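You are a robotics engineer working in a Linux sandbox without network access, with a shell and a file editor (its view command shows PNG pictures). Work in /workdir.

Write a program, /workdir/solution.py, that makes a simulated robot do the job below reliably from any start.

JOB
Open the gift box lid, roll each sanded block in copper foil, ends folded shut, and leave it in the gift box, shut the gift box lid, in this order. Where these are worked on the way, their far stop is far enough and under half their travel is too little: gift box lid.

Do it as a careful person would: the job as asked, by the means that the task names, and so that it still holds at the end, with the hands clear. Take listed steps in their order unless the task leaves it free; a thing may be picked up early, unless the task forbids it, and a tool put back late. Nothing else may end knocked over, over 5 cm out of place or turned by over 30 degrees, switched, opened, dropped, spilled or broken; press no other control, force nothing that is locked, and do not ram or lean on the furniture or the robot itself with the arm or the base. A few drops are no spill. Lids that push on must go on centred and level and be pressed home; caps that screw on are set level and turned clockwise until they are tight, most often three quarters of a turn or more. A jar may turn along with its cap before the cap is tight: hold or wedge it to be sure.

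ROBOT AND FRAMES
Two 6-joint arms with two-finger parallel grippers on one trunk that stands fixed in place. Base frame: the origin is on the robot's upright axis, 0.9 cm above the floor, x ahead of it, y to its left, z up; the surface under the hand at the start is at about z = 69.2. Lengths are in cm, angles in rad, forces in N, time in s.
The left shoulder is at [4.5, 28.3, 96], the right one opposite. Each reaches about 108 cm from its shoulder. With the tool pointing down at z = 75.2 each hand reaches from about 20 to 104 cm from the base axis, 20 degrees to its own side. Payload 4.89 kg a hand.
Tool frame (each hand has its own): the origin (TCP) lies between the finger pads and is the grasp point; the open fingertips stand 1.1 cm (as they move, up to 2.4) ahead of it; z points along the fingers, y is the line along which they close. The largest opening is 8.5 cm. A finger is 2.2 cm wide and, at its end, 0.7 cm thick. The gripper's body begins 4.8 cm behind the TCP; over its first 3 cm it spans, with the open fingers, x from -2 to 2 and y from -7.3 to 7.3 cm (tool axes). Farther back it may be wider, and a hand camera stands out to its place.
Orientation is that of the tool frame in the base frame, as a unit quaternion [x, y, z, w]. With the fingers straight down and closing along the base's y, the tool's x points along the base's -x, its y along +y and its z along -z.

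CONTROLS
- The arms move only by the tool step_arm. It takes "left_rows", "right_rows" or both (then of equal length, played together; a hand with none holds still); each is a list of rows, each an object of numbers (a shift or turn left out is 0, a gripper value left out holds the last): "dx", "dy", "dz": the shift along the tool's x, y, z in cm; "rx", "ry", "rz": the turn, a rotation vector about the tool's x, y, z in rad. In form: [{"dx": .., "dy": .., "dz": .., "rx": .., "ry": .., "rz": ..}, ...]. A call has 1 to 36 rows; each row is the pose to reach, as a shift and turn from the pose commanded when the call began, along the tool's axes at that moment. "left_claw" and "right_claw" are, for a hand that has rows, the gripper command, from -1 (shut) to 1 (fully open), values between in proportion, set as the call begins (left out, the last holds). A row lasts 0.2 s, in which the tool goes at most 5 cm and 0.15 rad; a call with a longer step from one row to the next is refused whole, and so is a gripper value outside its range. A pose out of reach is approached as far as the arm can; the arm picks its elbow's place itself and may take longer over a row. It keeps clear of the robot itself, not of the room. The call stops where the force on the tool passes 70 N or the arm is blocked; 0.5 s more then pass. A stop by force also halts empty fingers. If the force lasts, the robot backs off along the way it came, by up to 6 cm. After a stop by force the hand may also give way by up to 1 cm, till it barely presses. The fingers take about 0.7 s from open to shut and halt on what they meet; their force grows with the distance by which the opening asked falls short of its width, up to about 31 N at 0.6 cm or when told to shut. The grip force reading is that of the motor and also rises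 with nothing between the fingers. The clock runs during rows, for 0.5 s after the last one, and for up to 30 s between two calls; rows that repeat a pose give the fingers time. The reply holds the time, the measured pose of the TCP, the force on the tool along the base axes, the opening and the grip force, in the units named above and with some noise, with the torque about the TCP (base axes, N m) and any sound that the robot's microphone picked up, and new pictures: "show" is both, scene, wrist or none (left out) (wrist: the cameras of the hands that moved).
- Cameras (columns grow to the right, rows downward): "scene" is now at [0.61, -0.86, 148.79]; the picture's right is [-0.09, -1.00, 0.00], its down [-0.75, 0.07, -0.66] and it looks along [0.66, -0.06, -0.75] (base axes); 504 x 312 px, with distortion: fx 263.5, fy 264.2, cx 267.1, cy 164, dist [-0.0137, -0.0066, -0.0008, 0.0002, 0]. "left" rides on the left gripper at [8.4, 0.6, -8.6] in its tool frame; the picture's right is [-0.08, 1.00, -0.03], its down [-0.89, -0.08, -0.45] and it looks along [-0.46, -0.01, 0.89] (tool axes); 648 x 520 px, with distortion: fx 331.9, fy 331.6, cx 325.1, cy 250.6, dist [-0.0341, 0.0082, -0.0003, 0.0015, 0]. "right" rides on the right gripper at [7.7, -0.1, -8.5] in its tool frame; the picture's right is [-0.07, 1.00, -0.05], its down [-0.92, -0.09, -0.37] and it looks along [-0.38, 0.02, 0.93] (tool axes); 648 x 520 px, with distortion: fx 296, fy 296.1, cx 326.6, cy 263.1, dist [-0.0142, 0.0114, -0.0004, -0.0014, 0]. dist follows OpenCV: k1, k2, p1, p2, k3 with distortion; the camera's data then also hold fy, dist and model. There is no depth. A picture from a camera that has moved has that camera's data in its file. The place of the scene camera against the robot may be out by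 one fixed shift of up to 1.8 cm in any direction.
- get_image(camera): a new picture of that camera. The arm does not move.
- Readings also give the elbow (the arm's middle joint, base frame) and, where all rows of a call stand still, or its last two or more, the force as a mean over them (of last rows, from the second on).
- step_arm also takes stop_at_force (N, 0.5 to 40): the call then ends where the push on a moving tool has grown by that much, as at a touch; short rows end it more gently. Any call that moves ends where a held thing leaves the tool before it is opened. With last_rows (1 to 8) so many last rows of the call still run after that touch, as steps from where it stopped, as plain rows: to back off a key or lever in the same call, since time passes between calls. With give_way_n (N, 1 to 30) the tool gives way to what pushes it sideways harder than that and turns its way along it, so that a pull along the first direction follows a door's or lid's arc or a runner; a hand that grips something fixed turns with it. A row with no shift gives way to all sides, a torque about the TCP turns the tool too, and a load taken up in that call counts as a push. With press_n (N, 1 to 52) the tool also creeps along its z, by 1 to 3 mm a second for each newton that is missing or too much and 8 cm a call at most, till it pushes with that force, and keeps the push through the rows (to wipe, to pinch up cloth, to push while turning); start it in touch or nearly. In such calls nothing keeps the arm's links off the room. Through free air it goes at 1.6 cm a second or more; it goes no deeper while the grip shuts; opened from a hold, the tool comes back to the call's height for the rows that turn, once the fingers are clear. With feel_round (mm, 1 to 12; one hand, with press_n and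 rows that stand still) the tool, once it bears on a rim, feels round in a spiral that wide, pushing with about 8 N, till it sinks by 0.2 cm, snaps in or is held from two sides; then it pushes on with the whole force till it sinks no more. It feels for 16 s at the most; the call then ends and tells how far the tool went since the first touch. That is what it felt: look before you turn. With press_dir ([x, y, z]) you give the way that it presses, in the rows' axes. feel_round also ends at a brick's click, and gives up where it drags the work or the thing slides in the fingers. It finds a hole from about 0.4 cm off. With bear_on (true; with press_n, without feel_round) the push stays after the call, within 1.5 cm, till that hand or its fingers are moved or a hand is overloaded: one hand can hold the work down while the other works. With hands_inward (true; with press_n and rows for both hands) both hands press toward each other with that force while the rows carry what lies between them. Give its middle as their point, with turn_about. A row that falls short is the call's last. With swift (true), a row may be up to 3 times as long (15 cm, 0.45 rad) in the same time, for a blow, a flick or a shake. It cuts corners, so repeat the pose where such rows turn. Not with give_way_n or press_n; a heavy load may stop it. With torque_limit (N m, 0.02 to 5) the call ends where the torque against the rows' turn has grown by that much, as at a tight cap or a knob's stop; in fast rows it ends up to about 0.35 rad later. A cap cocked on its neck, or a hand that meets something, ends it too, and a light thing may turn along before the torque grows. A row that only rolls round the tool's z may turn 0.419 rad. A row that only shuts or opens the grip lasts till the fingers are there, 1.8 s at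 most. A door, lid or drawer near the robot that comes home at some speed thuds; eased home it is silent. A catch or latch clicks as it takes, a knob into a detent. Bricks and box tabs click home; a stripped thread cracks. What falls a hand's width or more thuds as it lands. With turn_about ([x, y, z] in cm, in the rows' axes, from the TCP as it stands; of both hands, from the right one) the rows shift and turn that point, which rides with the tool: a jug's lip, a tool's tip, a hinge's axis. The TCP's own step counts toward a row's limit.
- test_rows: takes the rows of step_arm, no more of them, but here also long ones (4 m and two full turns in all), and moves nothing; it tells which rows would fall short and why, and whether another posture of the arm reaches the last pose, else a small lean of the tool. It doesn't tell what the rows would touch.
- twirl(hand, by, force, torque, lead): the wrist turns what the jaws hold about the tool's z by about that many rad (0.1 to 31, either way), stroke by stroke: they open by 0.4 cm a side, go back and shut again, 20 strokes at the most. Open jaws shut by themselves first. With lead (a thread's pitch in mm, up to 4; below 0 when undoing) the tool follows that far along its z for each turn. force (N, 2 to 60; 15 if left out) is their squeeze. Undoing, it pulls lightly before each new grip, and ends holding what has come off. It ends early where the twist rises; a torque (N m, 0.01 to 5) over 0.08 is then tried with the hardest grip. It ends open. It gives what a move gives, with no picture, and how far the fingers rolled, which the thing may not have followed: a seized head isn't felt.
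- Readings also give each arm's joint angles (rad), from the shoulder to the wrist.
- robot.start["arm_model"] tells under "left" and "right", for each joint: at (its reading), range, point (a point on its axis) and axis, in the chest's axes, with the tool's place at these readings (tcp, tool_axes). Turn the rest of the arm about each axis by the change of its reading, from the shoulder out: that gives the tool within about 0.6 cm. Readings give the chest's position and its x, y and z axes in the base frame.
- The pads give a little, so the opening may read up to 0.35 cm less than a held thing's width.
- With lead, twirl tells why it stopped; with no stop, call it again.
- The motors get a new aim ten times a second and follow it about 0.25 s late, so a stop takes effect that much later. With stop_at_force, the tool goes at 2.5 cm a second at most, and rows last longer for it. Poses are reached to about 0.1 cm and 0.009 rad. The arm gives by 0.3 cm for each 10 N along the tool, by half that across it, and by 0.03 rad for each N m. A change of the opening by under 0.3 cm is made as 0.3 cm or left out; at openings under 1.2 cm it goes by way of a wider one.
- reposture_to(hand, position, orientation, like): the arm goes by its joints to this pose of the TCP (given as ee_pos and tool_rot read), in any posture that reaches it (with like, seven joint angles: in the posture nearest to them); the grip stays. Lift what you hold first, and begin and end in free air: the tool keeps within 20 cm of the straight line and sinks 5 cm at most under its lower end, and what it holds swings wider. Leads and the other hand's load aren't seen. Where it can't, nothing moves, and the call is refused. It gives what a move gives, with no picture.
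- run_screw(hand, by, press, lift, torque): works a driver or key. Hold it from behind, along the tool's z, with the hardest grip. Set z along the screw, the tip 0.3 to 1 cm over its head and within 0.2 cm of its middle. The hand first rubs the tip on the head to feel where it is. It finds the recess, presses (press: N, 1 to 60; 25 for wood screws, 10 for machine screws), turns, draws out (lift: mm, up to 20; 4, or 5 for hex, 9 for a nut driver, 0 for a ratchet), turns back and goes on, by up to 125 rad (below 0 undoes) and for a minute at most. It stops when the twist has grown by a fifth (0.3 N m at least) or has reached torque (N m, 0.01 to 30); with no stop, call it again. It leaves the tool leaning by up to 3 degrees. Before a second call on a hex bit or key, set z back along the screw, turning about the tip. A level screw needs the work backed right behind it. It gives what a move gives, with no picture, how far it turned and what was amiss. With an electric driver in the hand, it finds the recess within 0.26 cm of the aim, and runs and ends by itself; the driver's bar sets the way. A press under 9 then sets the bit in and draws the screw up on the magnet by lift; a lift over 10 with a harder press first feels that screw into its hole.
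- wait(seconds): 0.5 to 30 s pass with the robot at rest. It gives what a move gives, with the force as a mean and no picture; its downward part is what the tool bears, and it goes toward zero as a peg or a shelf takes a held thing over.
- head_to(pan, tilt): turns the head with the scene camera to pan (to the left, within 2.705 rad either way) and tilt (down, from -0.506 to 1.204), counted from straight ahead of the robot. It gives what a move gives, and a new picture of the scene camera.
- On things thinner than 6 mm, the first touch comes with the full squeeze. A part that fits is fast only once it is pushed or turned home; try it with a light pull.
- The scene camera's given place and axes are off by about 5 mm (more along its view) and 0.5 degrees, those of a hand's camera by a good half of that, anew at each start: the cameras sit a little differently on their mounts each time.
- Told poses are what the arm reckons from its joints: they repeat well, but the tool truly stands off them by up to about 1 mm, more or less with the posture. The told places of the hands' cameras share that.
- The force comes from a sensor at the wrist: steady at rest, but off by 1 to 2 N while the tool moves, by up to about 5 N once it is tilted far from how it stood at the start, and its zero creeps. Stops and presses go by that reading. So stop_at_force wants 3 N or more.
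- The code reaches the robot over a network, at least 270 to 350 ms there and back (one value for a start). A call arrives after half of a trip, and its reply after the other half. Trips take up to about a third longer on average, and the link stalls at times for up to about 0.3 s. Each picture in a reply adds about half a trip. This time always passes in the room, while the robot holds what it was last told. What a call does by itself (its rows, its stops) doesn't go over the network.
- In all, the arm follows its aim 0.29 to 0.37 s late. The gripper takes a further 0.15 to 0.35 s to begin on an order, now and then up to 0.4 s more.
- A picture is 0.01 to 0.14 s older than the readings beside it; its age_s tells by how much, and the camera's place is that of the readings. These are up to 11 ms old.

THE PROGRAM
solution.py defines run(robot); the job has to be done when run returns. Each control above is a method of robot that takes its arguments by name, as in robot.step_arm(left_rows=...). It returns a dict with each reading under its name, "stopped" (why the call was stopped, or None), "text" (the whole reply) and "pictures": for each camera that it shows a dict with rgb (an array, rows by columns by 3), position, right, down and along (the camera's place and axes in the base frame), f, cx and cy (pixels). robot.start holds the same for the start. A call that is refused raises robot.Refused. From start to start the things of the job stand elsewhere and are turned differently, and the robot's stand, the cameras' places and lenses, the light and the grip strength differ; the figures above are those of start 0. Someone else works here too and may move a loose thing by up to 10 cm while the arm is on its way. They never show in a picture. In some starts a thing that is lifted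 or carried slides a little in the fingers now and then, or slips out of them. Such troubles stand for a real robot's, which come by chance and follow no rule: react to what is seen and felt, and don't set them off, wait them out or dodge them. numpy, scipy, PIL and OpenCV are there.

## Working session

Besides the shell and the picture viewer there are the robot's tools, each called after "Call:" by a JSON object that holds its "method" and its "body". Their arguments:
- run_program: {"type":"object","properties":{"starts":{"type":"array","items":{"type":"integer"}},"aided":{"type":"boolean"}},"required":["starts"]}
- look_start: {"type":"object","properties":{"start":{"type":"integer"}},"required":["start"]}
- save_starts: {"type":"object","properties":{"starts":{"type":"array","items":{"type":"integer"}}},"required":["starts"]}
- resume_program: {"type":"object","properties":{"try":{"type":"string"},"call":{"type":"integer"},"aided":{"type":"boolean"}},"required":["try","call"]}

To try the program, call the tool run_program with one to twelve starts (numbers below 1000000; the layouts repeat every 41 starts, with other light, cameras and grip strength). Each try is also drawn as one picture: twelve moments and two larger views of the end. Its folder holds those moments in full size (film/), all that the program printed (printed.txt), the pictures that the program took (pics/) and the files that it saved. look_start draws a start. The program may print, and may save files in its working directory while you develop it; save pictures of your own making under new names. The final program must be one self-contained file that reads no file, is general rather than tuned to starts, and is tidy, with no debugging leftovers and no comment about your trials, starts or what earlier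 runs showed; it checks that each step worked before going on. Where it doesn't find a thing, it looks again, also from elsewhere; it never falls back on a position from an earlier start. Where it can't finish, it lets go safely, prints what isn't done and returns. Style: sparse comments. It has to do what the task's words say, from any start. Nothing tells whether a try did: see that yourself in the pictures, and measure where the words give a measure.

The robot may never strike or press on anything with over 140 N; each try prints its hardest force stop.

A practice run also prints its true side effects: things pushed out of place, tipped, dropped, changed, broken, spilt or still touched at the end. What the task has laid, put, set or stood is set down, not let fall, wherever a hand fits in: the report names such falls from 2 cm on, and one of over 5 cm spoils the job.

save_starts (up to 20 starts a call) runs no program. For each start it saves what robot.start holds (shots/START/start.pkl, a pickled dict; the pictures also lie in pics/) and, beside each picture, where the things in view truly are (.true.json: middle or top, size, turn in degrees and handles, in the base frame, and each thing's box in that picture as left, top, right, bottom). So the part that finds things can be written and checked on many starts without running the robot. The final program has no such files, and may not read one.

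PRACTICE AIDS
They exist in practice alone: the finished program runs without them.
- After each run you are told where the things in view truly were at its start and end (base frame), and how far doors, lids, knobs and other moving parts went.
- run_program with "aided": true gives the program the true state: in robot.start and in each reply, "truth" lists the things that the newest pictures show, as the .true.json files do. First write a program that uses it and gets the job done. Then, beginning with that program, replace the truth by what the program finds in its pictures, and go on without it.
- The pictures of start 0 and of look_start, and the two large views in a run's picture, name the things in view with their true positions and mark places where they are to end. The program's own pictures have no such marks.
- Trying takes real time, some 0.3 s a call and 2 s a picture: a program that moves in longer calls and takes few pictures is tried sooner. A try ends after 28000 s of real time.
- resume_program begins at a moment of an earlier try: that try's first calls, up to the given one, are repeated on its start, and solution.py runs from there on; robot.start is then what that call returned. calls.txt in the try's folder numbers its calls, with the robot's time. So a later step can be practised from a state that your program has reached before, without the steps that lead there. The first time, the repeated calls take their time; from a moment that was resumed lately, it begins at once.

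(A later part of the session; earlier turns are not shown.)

View /tmp/m.png

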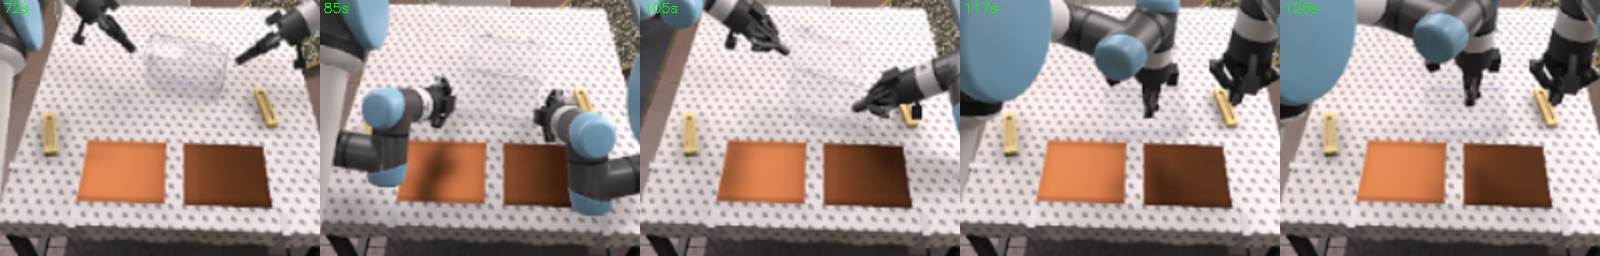

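```bash
cd /workdir && cat src/a_motion.py
```

```text
"""Opens the gift box, rolls each block in a sheet of foil, packs it and shuts the box."""
import itertools

import cv2
import numpy as np
from scipy import ndimage
from scipy.optimize import least_squares, minimize
from scipy.spatial.transform import Rotation

X, Y, UP = np.eye(3)
QUARTER = np.pi / 2
WIDE = 8.5
PAD = np.array([1.1, 0.5])  # half section of the shut fingertips
CLEAR = 13.0                # travel height over the table


class Trouble(Exception):
    """A step did not work."""


# ---------------------------------------------------------------- geometry

def unit(v):
    return np.asarray(v, float) / np.linalg.norm(v)


def turn(axis, angle):
    return Rotation.from_rotvec(np.asarray(axis, float) * angle).as_matrix()


def wrapped(angle, period=2 * np.pi):
    return (angle + period / 2) % period - period / 2


def heading(v):
    return np.arctan2(v[1], v[0])


def steps(first, last, count):
    return np.linspace(first, last, count + 1)[1:]


class Pose:
    def __init__(self, p=(0, 0, 0), R=np.eye(3)):
        self.p, self.R = np.array(p, float), R

    def __mul__(self, other):
        return Pose(self.p + self.R @ other.p, self.R @ other.R)

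    def __add__(self, shift):
        return Pose(self.p + shift, self.R)

    def inverse(self):
        return Pose(-self.p @ self.R, self.R.T)

    def to_base(self, points):
        return np.asarray(points) @ self.R.T + self.p

    def to_own(self, points):
        return (np.asarray(points) - self.p) @ self.R

    def back(self, distance):
        return self + self.R[:, 2] * -distance

    def toward(self, other, share):
        twist = Rotation.from_matrix(self.R.T @ other.R).as_rotvec()
        return Pose(self.p + (other.p - self.p) * share, self.R @ turn(twist, share))

    @property
    def yaw(self):
        return heading(self.R[:, 0])


def level(p, yaw):
    return Pose(p, turn(UP, yaw))


def aim(along, camera):
    """Tool axes with the fingers along one direction and the camera toward another."""
    z = unit(along)
    x = unit(camera - z * (camera @ z))
    return np.column_stack([x, np.cross(z, x), z])


def leaning(side, outward, forward=0.0):
    """Tool axes with the camera toward +-y, tilted out to that side and then forward."""
    return turn(Y, forward) @ aim(-UP - Y * side * np.tan(outward), Y * side)


def tip(opening=0.0):
    """How far the fingertips stand ahead of the TCP."""
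    return np.sqrt(5.75 ** 2 - (opening / 2 - 0.55) ** 2) - 3.3


def fingertip(point, R, facing=-UP):
    """Pose in which the shut fingertips meet a surface at this point."""
    corner = PAD * np.clip(20 * (facing @ R)[:2], -1, 1)
    return Pose(point - R @ [*corner, tip()], R)


def outside(points, pose, low, high):
    """Least level distance of points from a rectangle, negative within it."""
    own = pose.to_own(points)[..., :2]
    over = np.maximum(np.subtract(low, own), own - high)
    return (np.linalg.norm(np.maximum(over, 0), axis=-1) + np.minimum(over.max(-1), 0)).min()


# ---------------------------------------------------------------- arms

class Arm:
    def __init__(self, rig, name, side):
        self.rig, self.name, self.side = rig, name, side
        start = rig.robot.start
        model = start["arm_model"][name]
        joints, across = np.array(model["point"]), unit(model["axis"][1])
        links = np.linalg.norm(np.cross(np.diff(joints[[1, 3, 4]], axis=0), across), axis=1)
        hand = model["tcp"] - joints[5]
        self.shoulder = joints[0] + start["chest position"]
        self.offset = (joints[5] - joints[0]) @ across
        self.length = links.sum()
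        self.wrist = abs(hand @ model["axis"][5])
        self.hand = hand @ model["tool_axes"][2]
        self.read(start)
        self.goal = self.pose

    def read(self, reply):
        axes = Rotation.from_quat(reply[self.name + "_tool_rot"]).as_matrix()
        self.pose = Pose(reply[self.name + "_ee_pos"], axes)
        self.force = np.array(reply[self.name + "_force"])
        self.opening = reply[self.name + "_gripper_width"]

    def posture(self, pose):
        """Wrist roll at this pose, and the least room left to any limit (about cm)."""
        centre = pose.back(self.hand).p - self.shoulder
        swing = heading(centre) - np.arcsin(np.clip(self.offset / np.hypot(*centre[:2]), -1, 1))
        across = np.array([-np.sin(swing), np.cos(swing), 0])
        link = np.cross(pose.R[:, 2], across)
        forearm_end = centre - unit(link) * self.wrist - across * self.offset
        roll = np.arctan2(link @ pose.R[:, 1], -link @ pose.R[:, 0])
        height = min(centre[2], forearm_end[2]) + self.shoulder[2] - self.rig.table
        return roll, min(self.length - 0.5 - np.linalg.norm(forearm_end), 2 * (height - 7.5),
                         30 * (3.0 - abs(roll)), 30 * (np.linalg.norm(link) - 0.3))

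    def room(self, *poses):
        return min(self.posture(pose)[1] for pose in poses)

    def swing(self, first, last):
        """Poses from one to another that keep the wrist roll within its range."""
        roll = self.posture(last)[0] - self.posture(first)[0]
        unrolled = last * level((0, 0, 0), -roll)
        return [first.toward(unrolled, s) * level((0, 0, 0), roll * s) for s in steps(0, 1, 4)]

    def route(self, target, height=CLEAR):
        """Up, across at a safe height and down to the target."""
        first, last = (pose + UP * max(0, self.rig.table + height - pose.p[2])
                       for pose in (self.goal, target))
        return [first, *self.swing(first, last), target]

    def rows(self, way, speed):
        """Splits a way into rows. A number in it stands for so many rows at rest."""
        poses = [self.goal]
        for target in way:
            last = poses[-1]
            if isinstance(target, int):
                poses += [last] * target
                continue
            angle = Rotation.from_matrix(last.R.T @ target.R).magnitude()
            count = int(np.ceil(max(np.linalg.norm(target.p - last.p) / speed, angle / 0.14) - 1e-3))
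            poses += [last.toward(target, s) for s in steps(0, 1, count)]
        return poses[1:] or poses

    def move(self, *way, grip=None, **options):
        return self.rig.move({self: way}, {self: grip}, **options)

    def touch(self, direction, depth, force=3.0):
        """Creeps along a direction and tells whether something was met."""
        return bool(self.move(self.goal + direction * depth, speed=0.12, stop_at_force=force))

    def press(self, force):
        self.move(8, press_n=force, bear_on=True, press_dir=(-UP @ self.goal.R).tolist())

    def ease_off(self):
        self.move(self.goal + UP * 6, speed=0.8)
        self.goal = self.pose


class Rig:
    def __init__(self, robot):
        self.robot = robot
        self.table = 69.5
        self.arms = self.left, self.right = Arm(self, "left", 1), Arm(self, "right", -1)
        self.text = ""

    def other(self, arm):
        return self.right if arm is self.left else self.left

    def move(self, ways, grips={}, speed=4.5, **options):
        """Plays the arms' ways together. Returns the reason of a stop that was asked for."""
        poses = {arm: arm.rows(way, speed) for arm, way in ways.items()}
        count = max(map(len, poses.values()))
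        poses = {arm: way + way[-1:] * (count - len(way)) for arm, way in poses.items()}
        done = halts = 0
        while done < count:
            parts = {arm: way[done:done + 36] for arm, way in poses.items()}
            stopped = self.step(parts, grips, options)
            if not stopped:
                done += 36
            elif "left the tool" in stopped and halts < 4:
                # Foil that slips off a finger ends the call too; the grip is checked later on.
                halts += 1
                done += int(np.argmin(sum(
                    np.array([np.linalg.norm(pose.back(10).p - arm.goal.back(10).p)
                              + np.linalg.norm(pose.R - arm.goal.R) for pose in part])
                    for arm, part in parts.items())))
                self.move({arm: [way[done]] for arm, way in poses.items()}, grips, speed)
            elif "stop_at_force" in options and "limit" not in stopped:
                return stopped
            else:
                raise Trouble(stopped)
        return None

    def step(self, parts, grips, options):
        call = dict(options)
        for arm, part in parts.items():
            own = [arm.goal.inverse() * pose for pose in part]
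            values = [[*pose.p, *Rotation.from_matrix(pose.R).as_rotvec()] for pose in own]
            call[arm.name + "_rows"] = [dict(zip(("dx", "dy", "dz", "rx", "ry", "rz"), map(float, row)))
                                        for row in values]
            if grips.get(arm) is not None:
                call[arm.name + "_claw"] = float(np.clip(2 * grips[arm] / WIDE - 1, -1, 1))
        reply = self.robot.step_arm(**call)
        self.text = reply["text"]
        short = "out of reach" in self.text
        for arm in self.arms:
            arm.read(reply)
            if arm in parts:
                arm.goal = arm.pose if reply["stopped"] or short else parts[arm][-1]
        if short:
            raise Trouble("a pose is out of reach")
        return reply["stopped"]

    def both(self, way_of, grip=None, **options):
        self.move({arm: way_of(arm) for arm in self.arms}, dict.fromkeys(self.arms, grip), **options)
```

```bash
cd /workdir && cat src/b_sight.py src/c_box.py dev/hook.py dev/t_box.py tools/build.sh tools/off.py
```

```text
# ---------------------------------------------------------------- sight

class Thing:
    """A block or sheet on the table, with its long side along its own y."""

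    def __init__(self, pose, size):
        self.pose, self.size = pose, np.array(size, float)

    def outline(self):
        s = np.linspace(-0.5, 0.5, 9)
        rim = [(a, b, 0) for a in s for b in s if max(abs(a), abs(b)) == 0.5]
        return self.pose.to_base(rim * self.size)


# ---------------------------------------------------------------- the gift box
# Box frame: origin under its middle, x toward the hinge, z up.

HALF = (6.68, 9.92)
HINGE = np.array([6.9, 0, 4.67])
LID_DEPTH, LID_LENGTH = 1.3, 13.7
TAB_SIDE, TAB_HEIGHT = 6.1, 3.35
SQUEEZE = -0.55


def wall_grip(arm, half, x, gap, forward, outward=0.3):
    point = np.array([x, arm.side * (half + gap), 3.0])
    R = leaning(arm.side, outward, forward)
    return Pose(point - R @ (-PAD[0], 0, tip()), R)


def squeeze(rig, grip, height=CLEAR):
    """Takes the box between both shut hands; grip(arm, gap) gives their poses."""
    rig.both(lambda arm: arm.route(grip(arm, 2.0) + UP * 4, height), grip=0)
    rig.both(lambda arm: [grip(arm, 2.0), *(grip(arm, gap) for gap in steps(1.5, SQUEEZE, 6))], speed=1.5)
    across = unit(rig.left.goal.p - rig.right.goal.p)
    yielded = sum(arm.side * (arm.pose.p - arm.goal.p) @ across for arm in rig.arms)
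    if yielded < 0.5:
        let_go(rig, grip)
        raise Trouble("the box is not between the hands")


def let_go(rig, grip):
    rig.both(lambda arm: [*(grip(arm, gap) for gap in (-0.3, 0, 0.3, 1, 2)), grip(arm, 2) + UP * 7], speed=2.5)


def strokes(rig, box, goal):
    """Splits a move of the box into carries in which the hands stay left and right of it."""
    left = wrapped(goal.yaw - box.yaw)
    sense = 1 if left >= 0 else -1
    while True:
        options = []
        for quarters in range(4):
            start = wrapped(box.yaw + quarters * QUARTER)
            angle = left if sense * (start + left) < 0.95 else sense * 0.85 - start
            if -1.05 < sense * start < 0.8:
                stroke = HALF[1 - quarters % 2], level(box.p, start), level(goal.p, start + angle)
                room = min(carry_lean(arm, *stroke)[0] for arm in rig.arms)
                options.append((min(room, 2) + 0.1 * abs(angle) - 0.01 * abs(start), angle, stroke))
        _, angle, stroke = max(options, key=lambda option: option[0])
        yield stroke
        box, left = level(goal.p, box.yaw + angle), left - angle
        if abs(left) < 1e-6:
            return


def carry_lean(arm, half, first, last):
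    """The least lean that lets this hand do a carry, and the room it leaves."""
    options = []
    for lean in itertools.product((-0.1, -0.35, -0.6, -0.85, 0.2), (0.3, 0.55)):
        grip = wall_grip(arm, half, 0, 1, *lean)
        options.append((arm.room(first * grip, last * grip), lean))
        if options[-1][0] > 4:
            break
    return max(options)


def carry_box(rig, box, goal):
    for half, first, last in strokes(rig, box, goal):
        lean = {arm: carry_lean(arm, half, first, last)[1] for arm in rig.arms}

        def grip_at(frame):
            return lambda arm, gap=SQUEEZE: frame * wall_grip(arm, half, 0, gap, *lean[arm])

        count = int(max(np.linalg.norm(last.p - first.p) / 1.5, abs(last.yaw - first.yaw) / 0.11)) + 1
        frames = ([first + UP * z for z in (0.5, 1.4, 2.6)]
                  + [first.toward(last, s) + UP * 2.6 for s in steps(0, 1, count)]
                  + [last + UP * z for z in (1.5, 0.7, 0.3, 0)])
        squeeze(rig, grip_at(first))
        rig.both(lambda arm: [grip_at(frame)(arm) for frame in frames])
        let_go(rig, grip_at(last))


def tilted(box, angle, shift):
    """The box tipped over its rear edge, which meanwhile comes nearer by the shift."""
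    edge = X * HALF[0]
    return box * Pose(edge - X * shift * angle / QUARTER, turn(Y, angle)) * Pose(-edge)


def tilt_grip(arm, box, angle, shift, gap=SQUEEZE):
    return tilted(box, angle, shift) * wall_grip(arm, HALF[1], -2.0, gap, -0.88, 0.3 + 0.38 * angle)


def catch_poses(box, shift, side):
    """For the box on its back: a finger on its front wall, and one before the tab on this side."""
    frame = box * Pose((HALF[0] - shift, 0, 2 * HALF[0]))
    holder = fingertip(X * 1.5, aim((0.6, 0.55 * side, -1), -Y * side))
    pusher = fingertip(np.array([2.1, side * TAB_SIDE, 0]), leaning(side, 0, -0.1), X)
    return frame * holder, frame * pusher


def opening_plan(rig, box):
    """How near to stand the box up and which hand pushes a tab, after the room this leaves."""
    def flat_room(arm):
        return arm.room(tilt_grip(arm, box, 0, 0, 2)) + 1

    best = None
    for shift in (3, 6, 9, 12, 14, 16):
        room, side = max((min(arm.room(catch_poses(box, shift, arm.side)[1] + box.R[:, 0] * 4), 9)
                          + 0.001 * arm.side * box.p[1], arm.side) for arm in rig.arms)
        for arm in rig.arms:
            room = min(room, flat_room(arm), arm.room(tilt_grip(arm, box, QUARTER, shift - LID_DEPTH)))
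        best = max(best or (room, shift, side), (room, shift, side))
        if room > 3:
            break
    return best


def work_place(rig, box, sheets, blocks):
    """A pose near the present one where the box can be opened and is in nothing's way."""
    foil = np.vstack([sheet.outline() for sheet in sheets])
    ends = np.vstack([block.outline() for block in blocks])
    middles = [block.pose.p for block in blocks]
    low, high = (-7.2, -10.1), (HINGE[0] + LID_LENGTH + 0.5, 10.1)
    options = []
    yaws = [*np.radians(np.arange(-30, 31, 10)), np.clip(box.yaw, -0.55, 0.55)]
    for dx, dy, yaw in itertools.product(range(-16, 13, 2), range(-20, 21, 2), yaws):
        place = level(box.p + (dx, dy, 0), yaw)
        free = min(outside(foil, place, low, high) - 2.5, outside(ends, place, low, high) - 1.5,
                   outside(middles, place, low, high) - 6)
        moved = np.hypot(dx, dy) + 4 * abs(wrapped(yaw - box.yaw))
        options.append((0.1 * moved + 0.7 * (moved > 0) + 3 * yaw ** 2 - 4 * min(free, 0), place))
    best, best_cost = box, np.inf
    for cost, place in sorted(options, key=lambda option: option[0])[:400]:
        if cost < best_cost:
            room = min(opening_plan(rig, place)[0], closing_plan(rig, place)[0])
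            cost += 2 * max(0, 2 - room)
            if cost < best_cost:
                best, best_cost = place, cost
    return best


def open_lid(rig, box):
    """The lid snaps shut harder than the box weighs, so the box is stood on its back to be held."""
    _, shift, side = opening_plan(rig, box)
    ahead = box.R[:, 0]

    def grip_at(angle):
        return lambda arm, gap=SQUEEZE: tilt_grip(arm, box, angle, shift, gap)

    squeeze(rig, grip_at(0))
    rig.both(lambda arm: [grip_at(a)(arm) + UP * 0.6 * np.sin(2 * a) for a in steps(0, QUARTER, 18)])
    let_go(rig, grip_at(QUARTER))
    try:
        undo_catch(rig, box, shift, side)
    finally:
        squeeze(rig, grip_at(QUARTER), 20)
        # As the hinge rises, the lid sinks onto the table.
        rig.both(lambda arm: [grip_at(QUARTER)(arm) + (UP * np.sin(a) + ahead * (1 - np.cos(a))) * LID_DEPTH
                              for a in steps(0, QUARTER, 16)])
        rig.both(lambda arm: [grip_at(a)(arm) + (UP + ahead) * LID_DEPTH * a / QUARTER
                              for a in steps(QUARTER, 0, 20)])
        let_go(rig, grip_at(0))


def undo_catch(rig, box, shift, side):
    pusher = rig.left if side > 0 else rig.right
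    holder = rig.other(pusher)
    on_wall = dict(zip((holder, pusher), catch_poses(box, shift, side)))
    ahead, across = box.R[:, 0], box.R[:, 1]
    rig.both(lambda arm: [*arm.route(on_wall[arm] + UP * 4 + across * arm.side * 7, 20)])
    rig.both(lambda arm: [on_wall[arm] + UP * 3, on_wall[arm] + UP * 0.7], speed=2.5)
    try:
        if not holder.touch(-UP, 1.6, 4):
            raise Trouble("the box does not stand on its back")
        holder.press(50)
        pusher.touch(-UP, 1.6)
        rest = pusher.force
        for travel in (2.6, 0.6, 0.6):
            pusher.move(pusher.goal + (ahead - UP * 0.05) * travel, speed=0.2)
            if (rest - pusher.force) @ ahead < 8:
                break
        pusher.move(pusher.goal + ahead * -2.2 + UP * 0.3, speed=0.4)
    finally:
        pusher.move(pusher.goal + UP * 4)
        holder.ease_off()
        rig.both(lambda arm: [arm.goal + across * arm.side * 7])


def lid_finger(arm, box, angle, radius, face, yaw, gap=0.0):
    """A finger across the lid's side edge, on its outer (1) or inner (-1) face."""
    point = HINGE + turn(Y, angle) @ (-radius, arm.side * (10 + gap), 0.55 + face * 2.2)
    R = turn(UP, arm.side * yaw) @ leaning(arm.side, 0.9)
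    return box * Pose(point, R).back(tip() - 1.6)


def closing_plan(rig, box):
    """The hand that lifts the open lid and how far it turns toward the robot, after the room left."""
    options = [(min(arm.room(lid_finger(arm, box, 3.05, 6, 1, yaw)), 4) - 0.1 * yaw, arm.side, yaw)
               for arm in rig.arms for yaw in (0.0, 0.25, 0.5)]
    return max(options)


def lower_lid(rig, box):
    _, side, yaw = closing_plan(rig, box)
    lifter = rig.left if side > 0 else rig.right

    def finger(arm, angle, gap=0.0):
        if arm is lifter:
            return lid_finger(arm, box, max(angle, 1.15), np.interp(angle, (1.6, 2.6), (8, 6)), 1, yaw, gap)
        return lid_finger(arm, box, min(angle, 1.3), np.interp(angle, (0.5, 1.3), (11, 9)), -1, 0.0, gap)

    rig.both(lambda arm: arm.route(finger(arm, 3.05, 5)), grip=0)
    rig.both(lambda arm: [*(finger(arm, 3.05, gap) for gap in steps(5, 0, 5)),
                          *(finger(arm, angle) for angle in steps(3.05, 0.32, 31))])
    rig.both(lambda arm: [arm.goal.back(distance) for distance in (*steps(0, 3, 8), 5, 8)])


def press_lid(rig, box):
    """Presses the lid home over its catch."""
    options = [(arm, box * fingertip(np.array([-5.3, 0, HINGE[2] + LID_DEPTH]), leaning(arm.side, 0, lean)))
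               for lean in (0, -0.3) for arm in rig.arms]
    arm, pose = max(options, key=lambda option: min(option[0].room(option[1]), 4))
    arm.move(*arm.route(pose + UP * 1.6), grip=0)
    met = arm.touch(-UP, 2.2, 4)
    if met:
        arm.press(45)
    arm.ease_off()
    if not met:
        raise Trouble("the lid is not on the box")


# ================= dev hooks
import builtins, os, re, time
def log(*a):
    with open('log.txt','a') as f: builtins.print(*a,file=f)
np.set_printoptions(precision=2,suppress=True,linewidth=200)
START=int((re.findall(r'start(\d+)',os.getcwd()) or [0])[0])
TRUTH={}
def truth(r,name,key='centre'):
    T=r.get('truth') or []
    if isinstance(T,dict): T=T.get('things',T)
    out=[]
    for t in T:
        if t['name']==name and key in t and all(t[key]!=o[key] for o in out): out.append(t)
    return out
class Spy:
    def __init__(s,robot): s._r=robot;s.start=robot.start;s.Refused=robot.Refused;s.last=robot.start;s.n=0
    def __getattr__(s,name):
        def call(**kw):
            import sys
            r=getattr(s._r,name)(**kw);s.last=r;s.n+=1
            f=sys._getframe(1)
            while f.f_back and f.f_code.co_name in('step','move','both','touch','press','ease_off','<lambda>'): f=f.f_back
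            o=f"{s.n} [{r.get('time_s',0):.0f}] {f.f_code.co_name}"
            for h in('left','right'):
                if h+'_rows' in kw: o+=f" {h[0].upper()}{len(kw[h+'_rows'])} p{np.array(r[h+'_ee_pos'])} f{np.round(r[h+'_force'],0)} w{r[h+'_gripper_width']}"
            lid=truth(r,'gift box lid')
            if lid and LIDLOG: o+=f" lid {lid[0]['now']} pv{lid[0]['pivot']}"
            x=[l[:110] for l in r['text'].split('\n') if l and (not l.startswith(('left','right','chest','head','time','pic','truth')) or 'reach' in l) and name=='step_arm']
            log(re.sub(' +',' ',o).replace('[ ','[').replace('. ',' ').replace('.]',']'),*x)
            return r
        return call
LIDLOG=True
SN=[0]
def snap(robot,cam,tag=''):
    r=robot.get_image(camera=cam); SN[0]+=1
    cv2.imwrite(f's{SN[0]:02d}_{tag}.png',r['pictures'][cam]['rgb'][...,::-1]);return r
def true_box(r,table=None):
    lid=truth(r,'gift box lid')[0];pv=np.array(lid['pivot']);f=unit(np.cross(UP,lid['axis']))
    p=pv+f*6.9;p[2]=pv[2]-4.67 if table is None else table
    return level(p,heading(-f))
def true_sheets(r,table):
    o=[]
    for t in truth(r,'copper foil sheet'):
        c=np.array(t['own_corners'])
        if t['lies_open']>.9: o.append(Thing(level([*c.mean(0)[:2],table],heading(c[3]-c[0]+c[2]-c[1])),(17,19,0)))
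    return o
def true_blocks(r,table):
    return [Thing(level([*t['centre'][:2],table],np.radians(t['yaw'])-QUARTER),(t['size'][1],t['size'][0],t['size'][2])) for t in truth(r,'sanded block')]
class Spy2(Spy):
    def __getattr__(s,name):
        c=Spy.__getattr__(s,name)
        return (lambda **k:c(show='scene',**k)) if name=='step_arm' else c
def run(robot):
    robot=Spy2(robot);rig=Rig(robot);r=robot.start
    box=true_box(r);rig.table=box.p[2]
    g=work_place(rig,box,true_sheets(r,rig.table),true_blocks(r,rig.table));log('PLAN',box.p,box.yaw,g.p,g.yaw)
    def cmp(tag):
        rig.both(lambda a:a.route(Pose((g.p[0]-14,g.p[1]+a.side*20,rig.table+22),aim(-UP,-X)),22))
        r=snap(robot,'left',tag);b=true_box(r);log('BOX',tag,g.to_own(b.p),round(b.yaw-g.yaw,3),truth(r,'gift box lid')[0]['now']);b.p[2]=rig.table;return b
    try:
        carry_box(rig,box,g);g=cmp('carried')
        open_lid(rig,g);g=cmp('opened')
        lower_lid(rig,g);g=cmp('lowered')
        press_lid(rig,g);g=cmp('pressed')
    except Trouble as e: log('TROUBLE',e)
#!/bin/sh
cd /workdir; cat src/*.py "$@" > solution.py; python3 -m py_compile solution.py
import sys,pickle,glob,types
sys.path.insert(0,'/workdir/tools')
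from plotlay import things
exec(''.join(open(f).read() for f in sorted(glob.glob('/workdir/src/*.py'))+['/workdir/dev/hook.py']))
def scene(s):
    st=pickle.load(open(f'/workdir/shots/{s}/start.pkl','rb'));st['truth']=things(s)
    rig=Rig(types.SimpleNamespace(start=st));box=true_box(st);rig.table=box.p[2]
    return rig,box,true_sheets(st,rig.table),true_blocks(st,rig.table)
```

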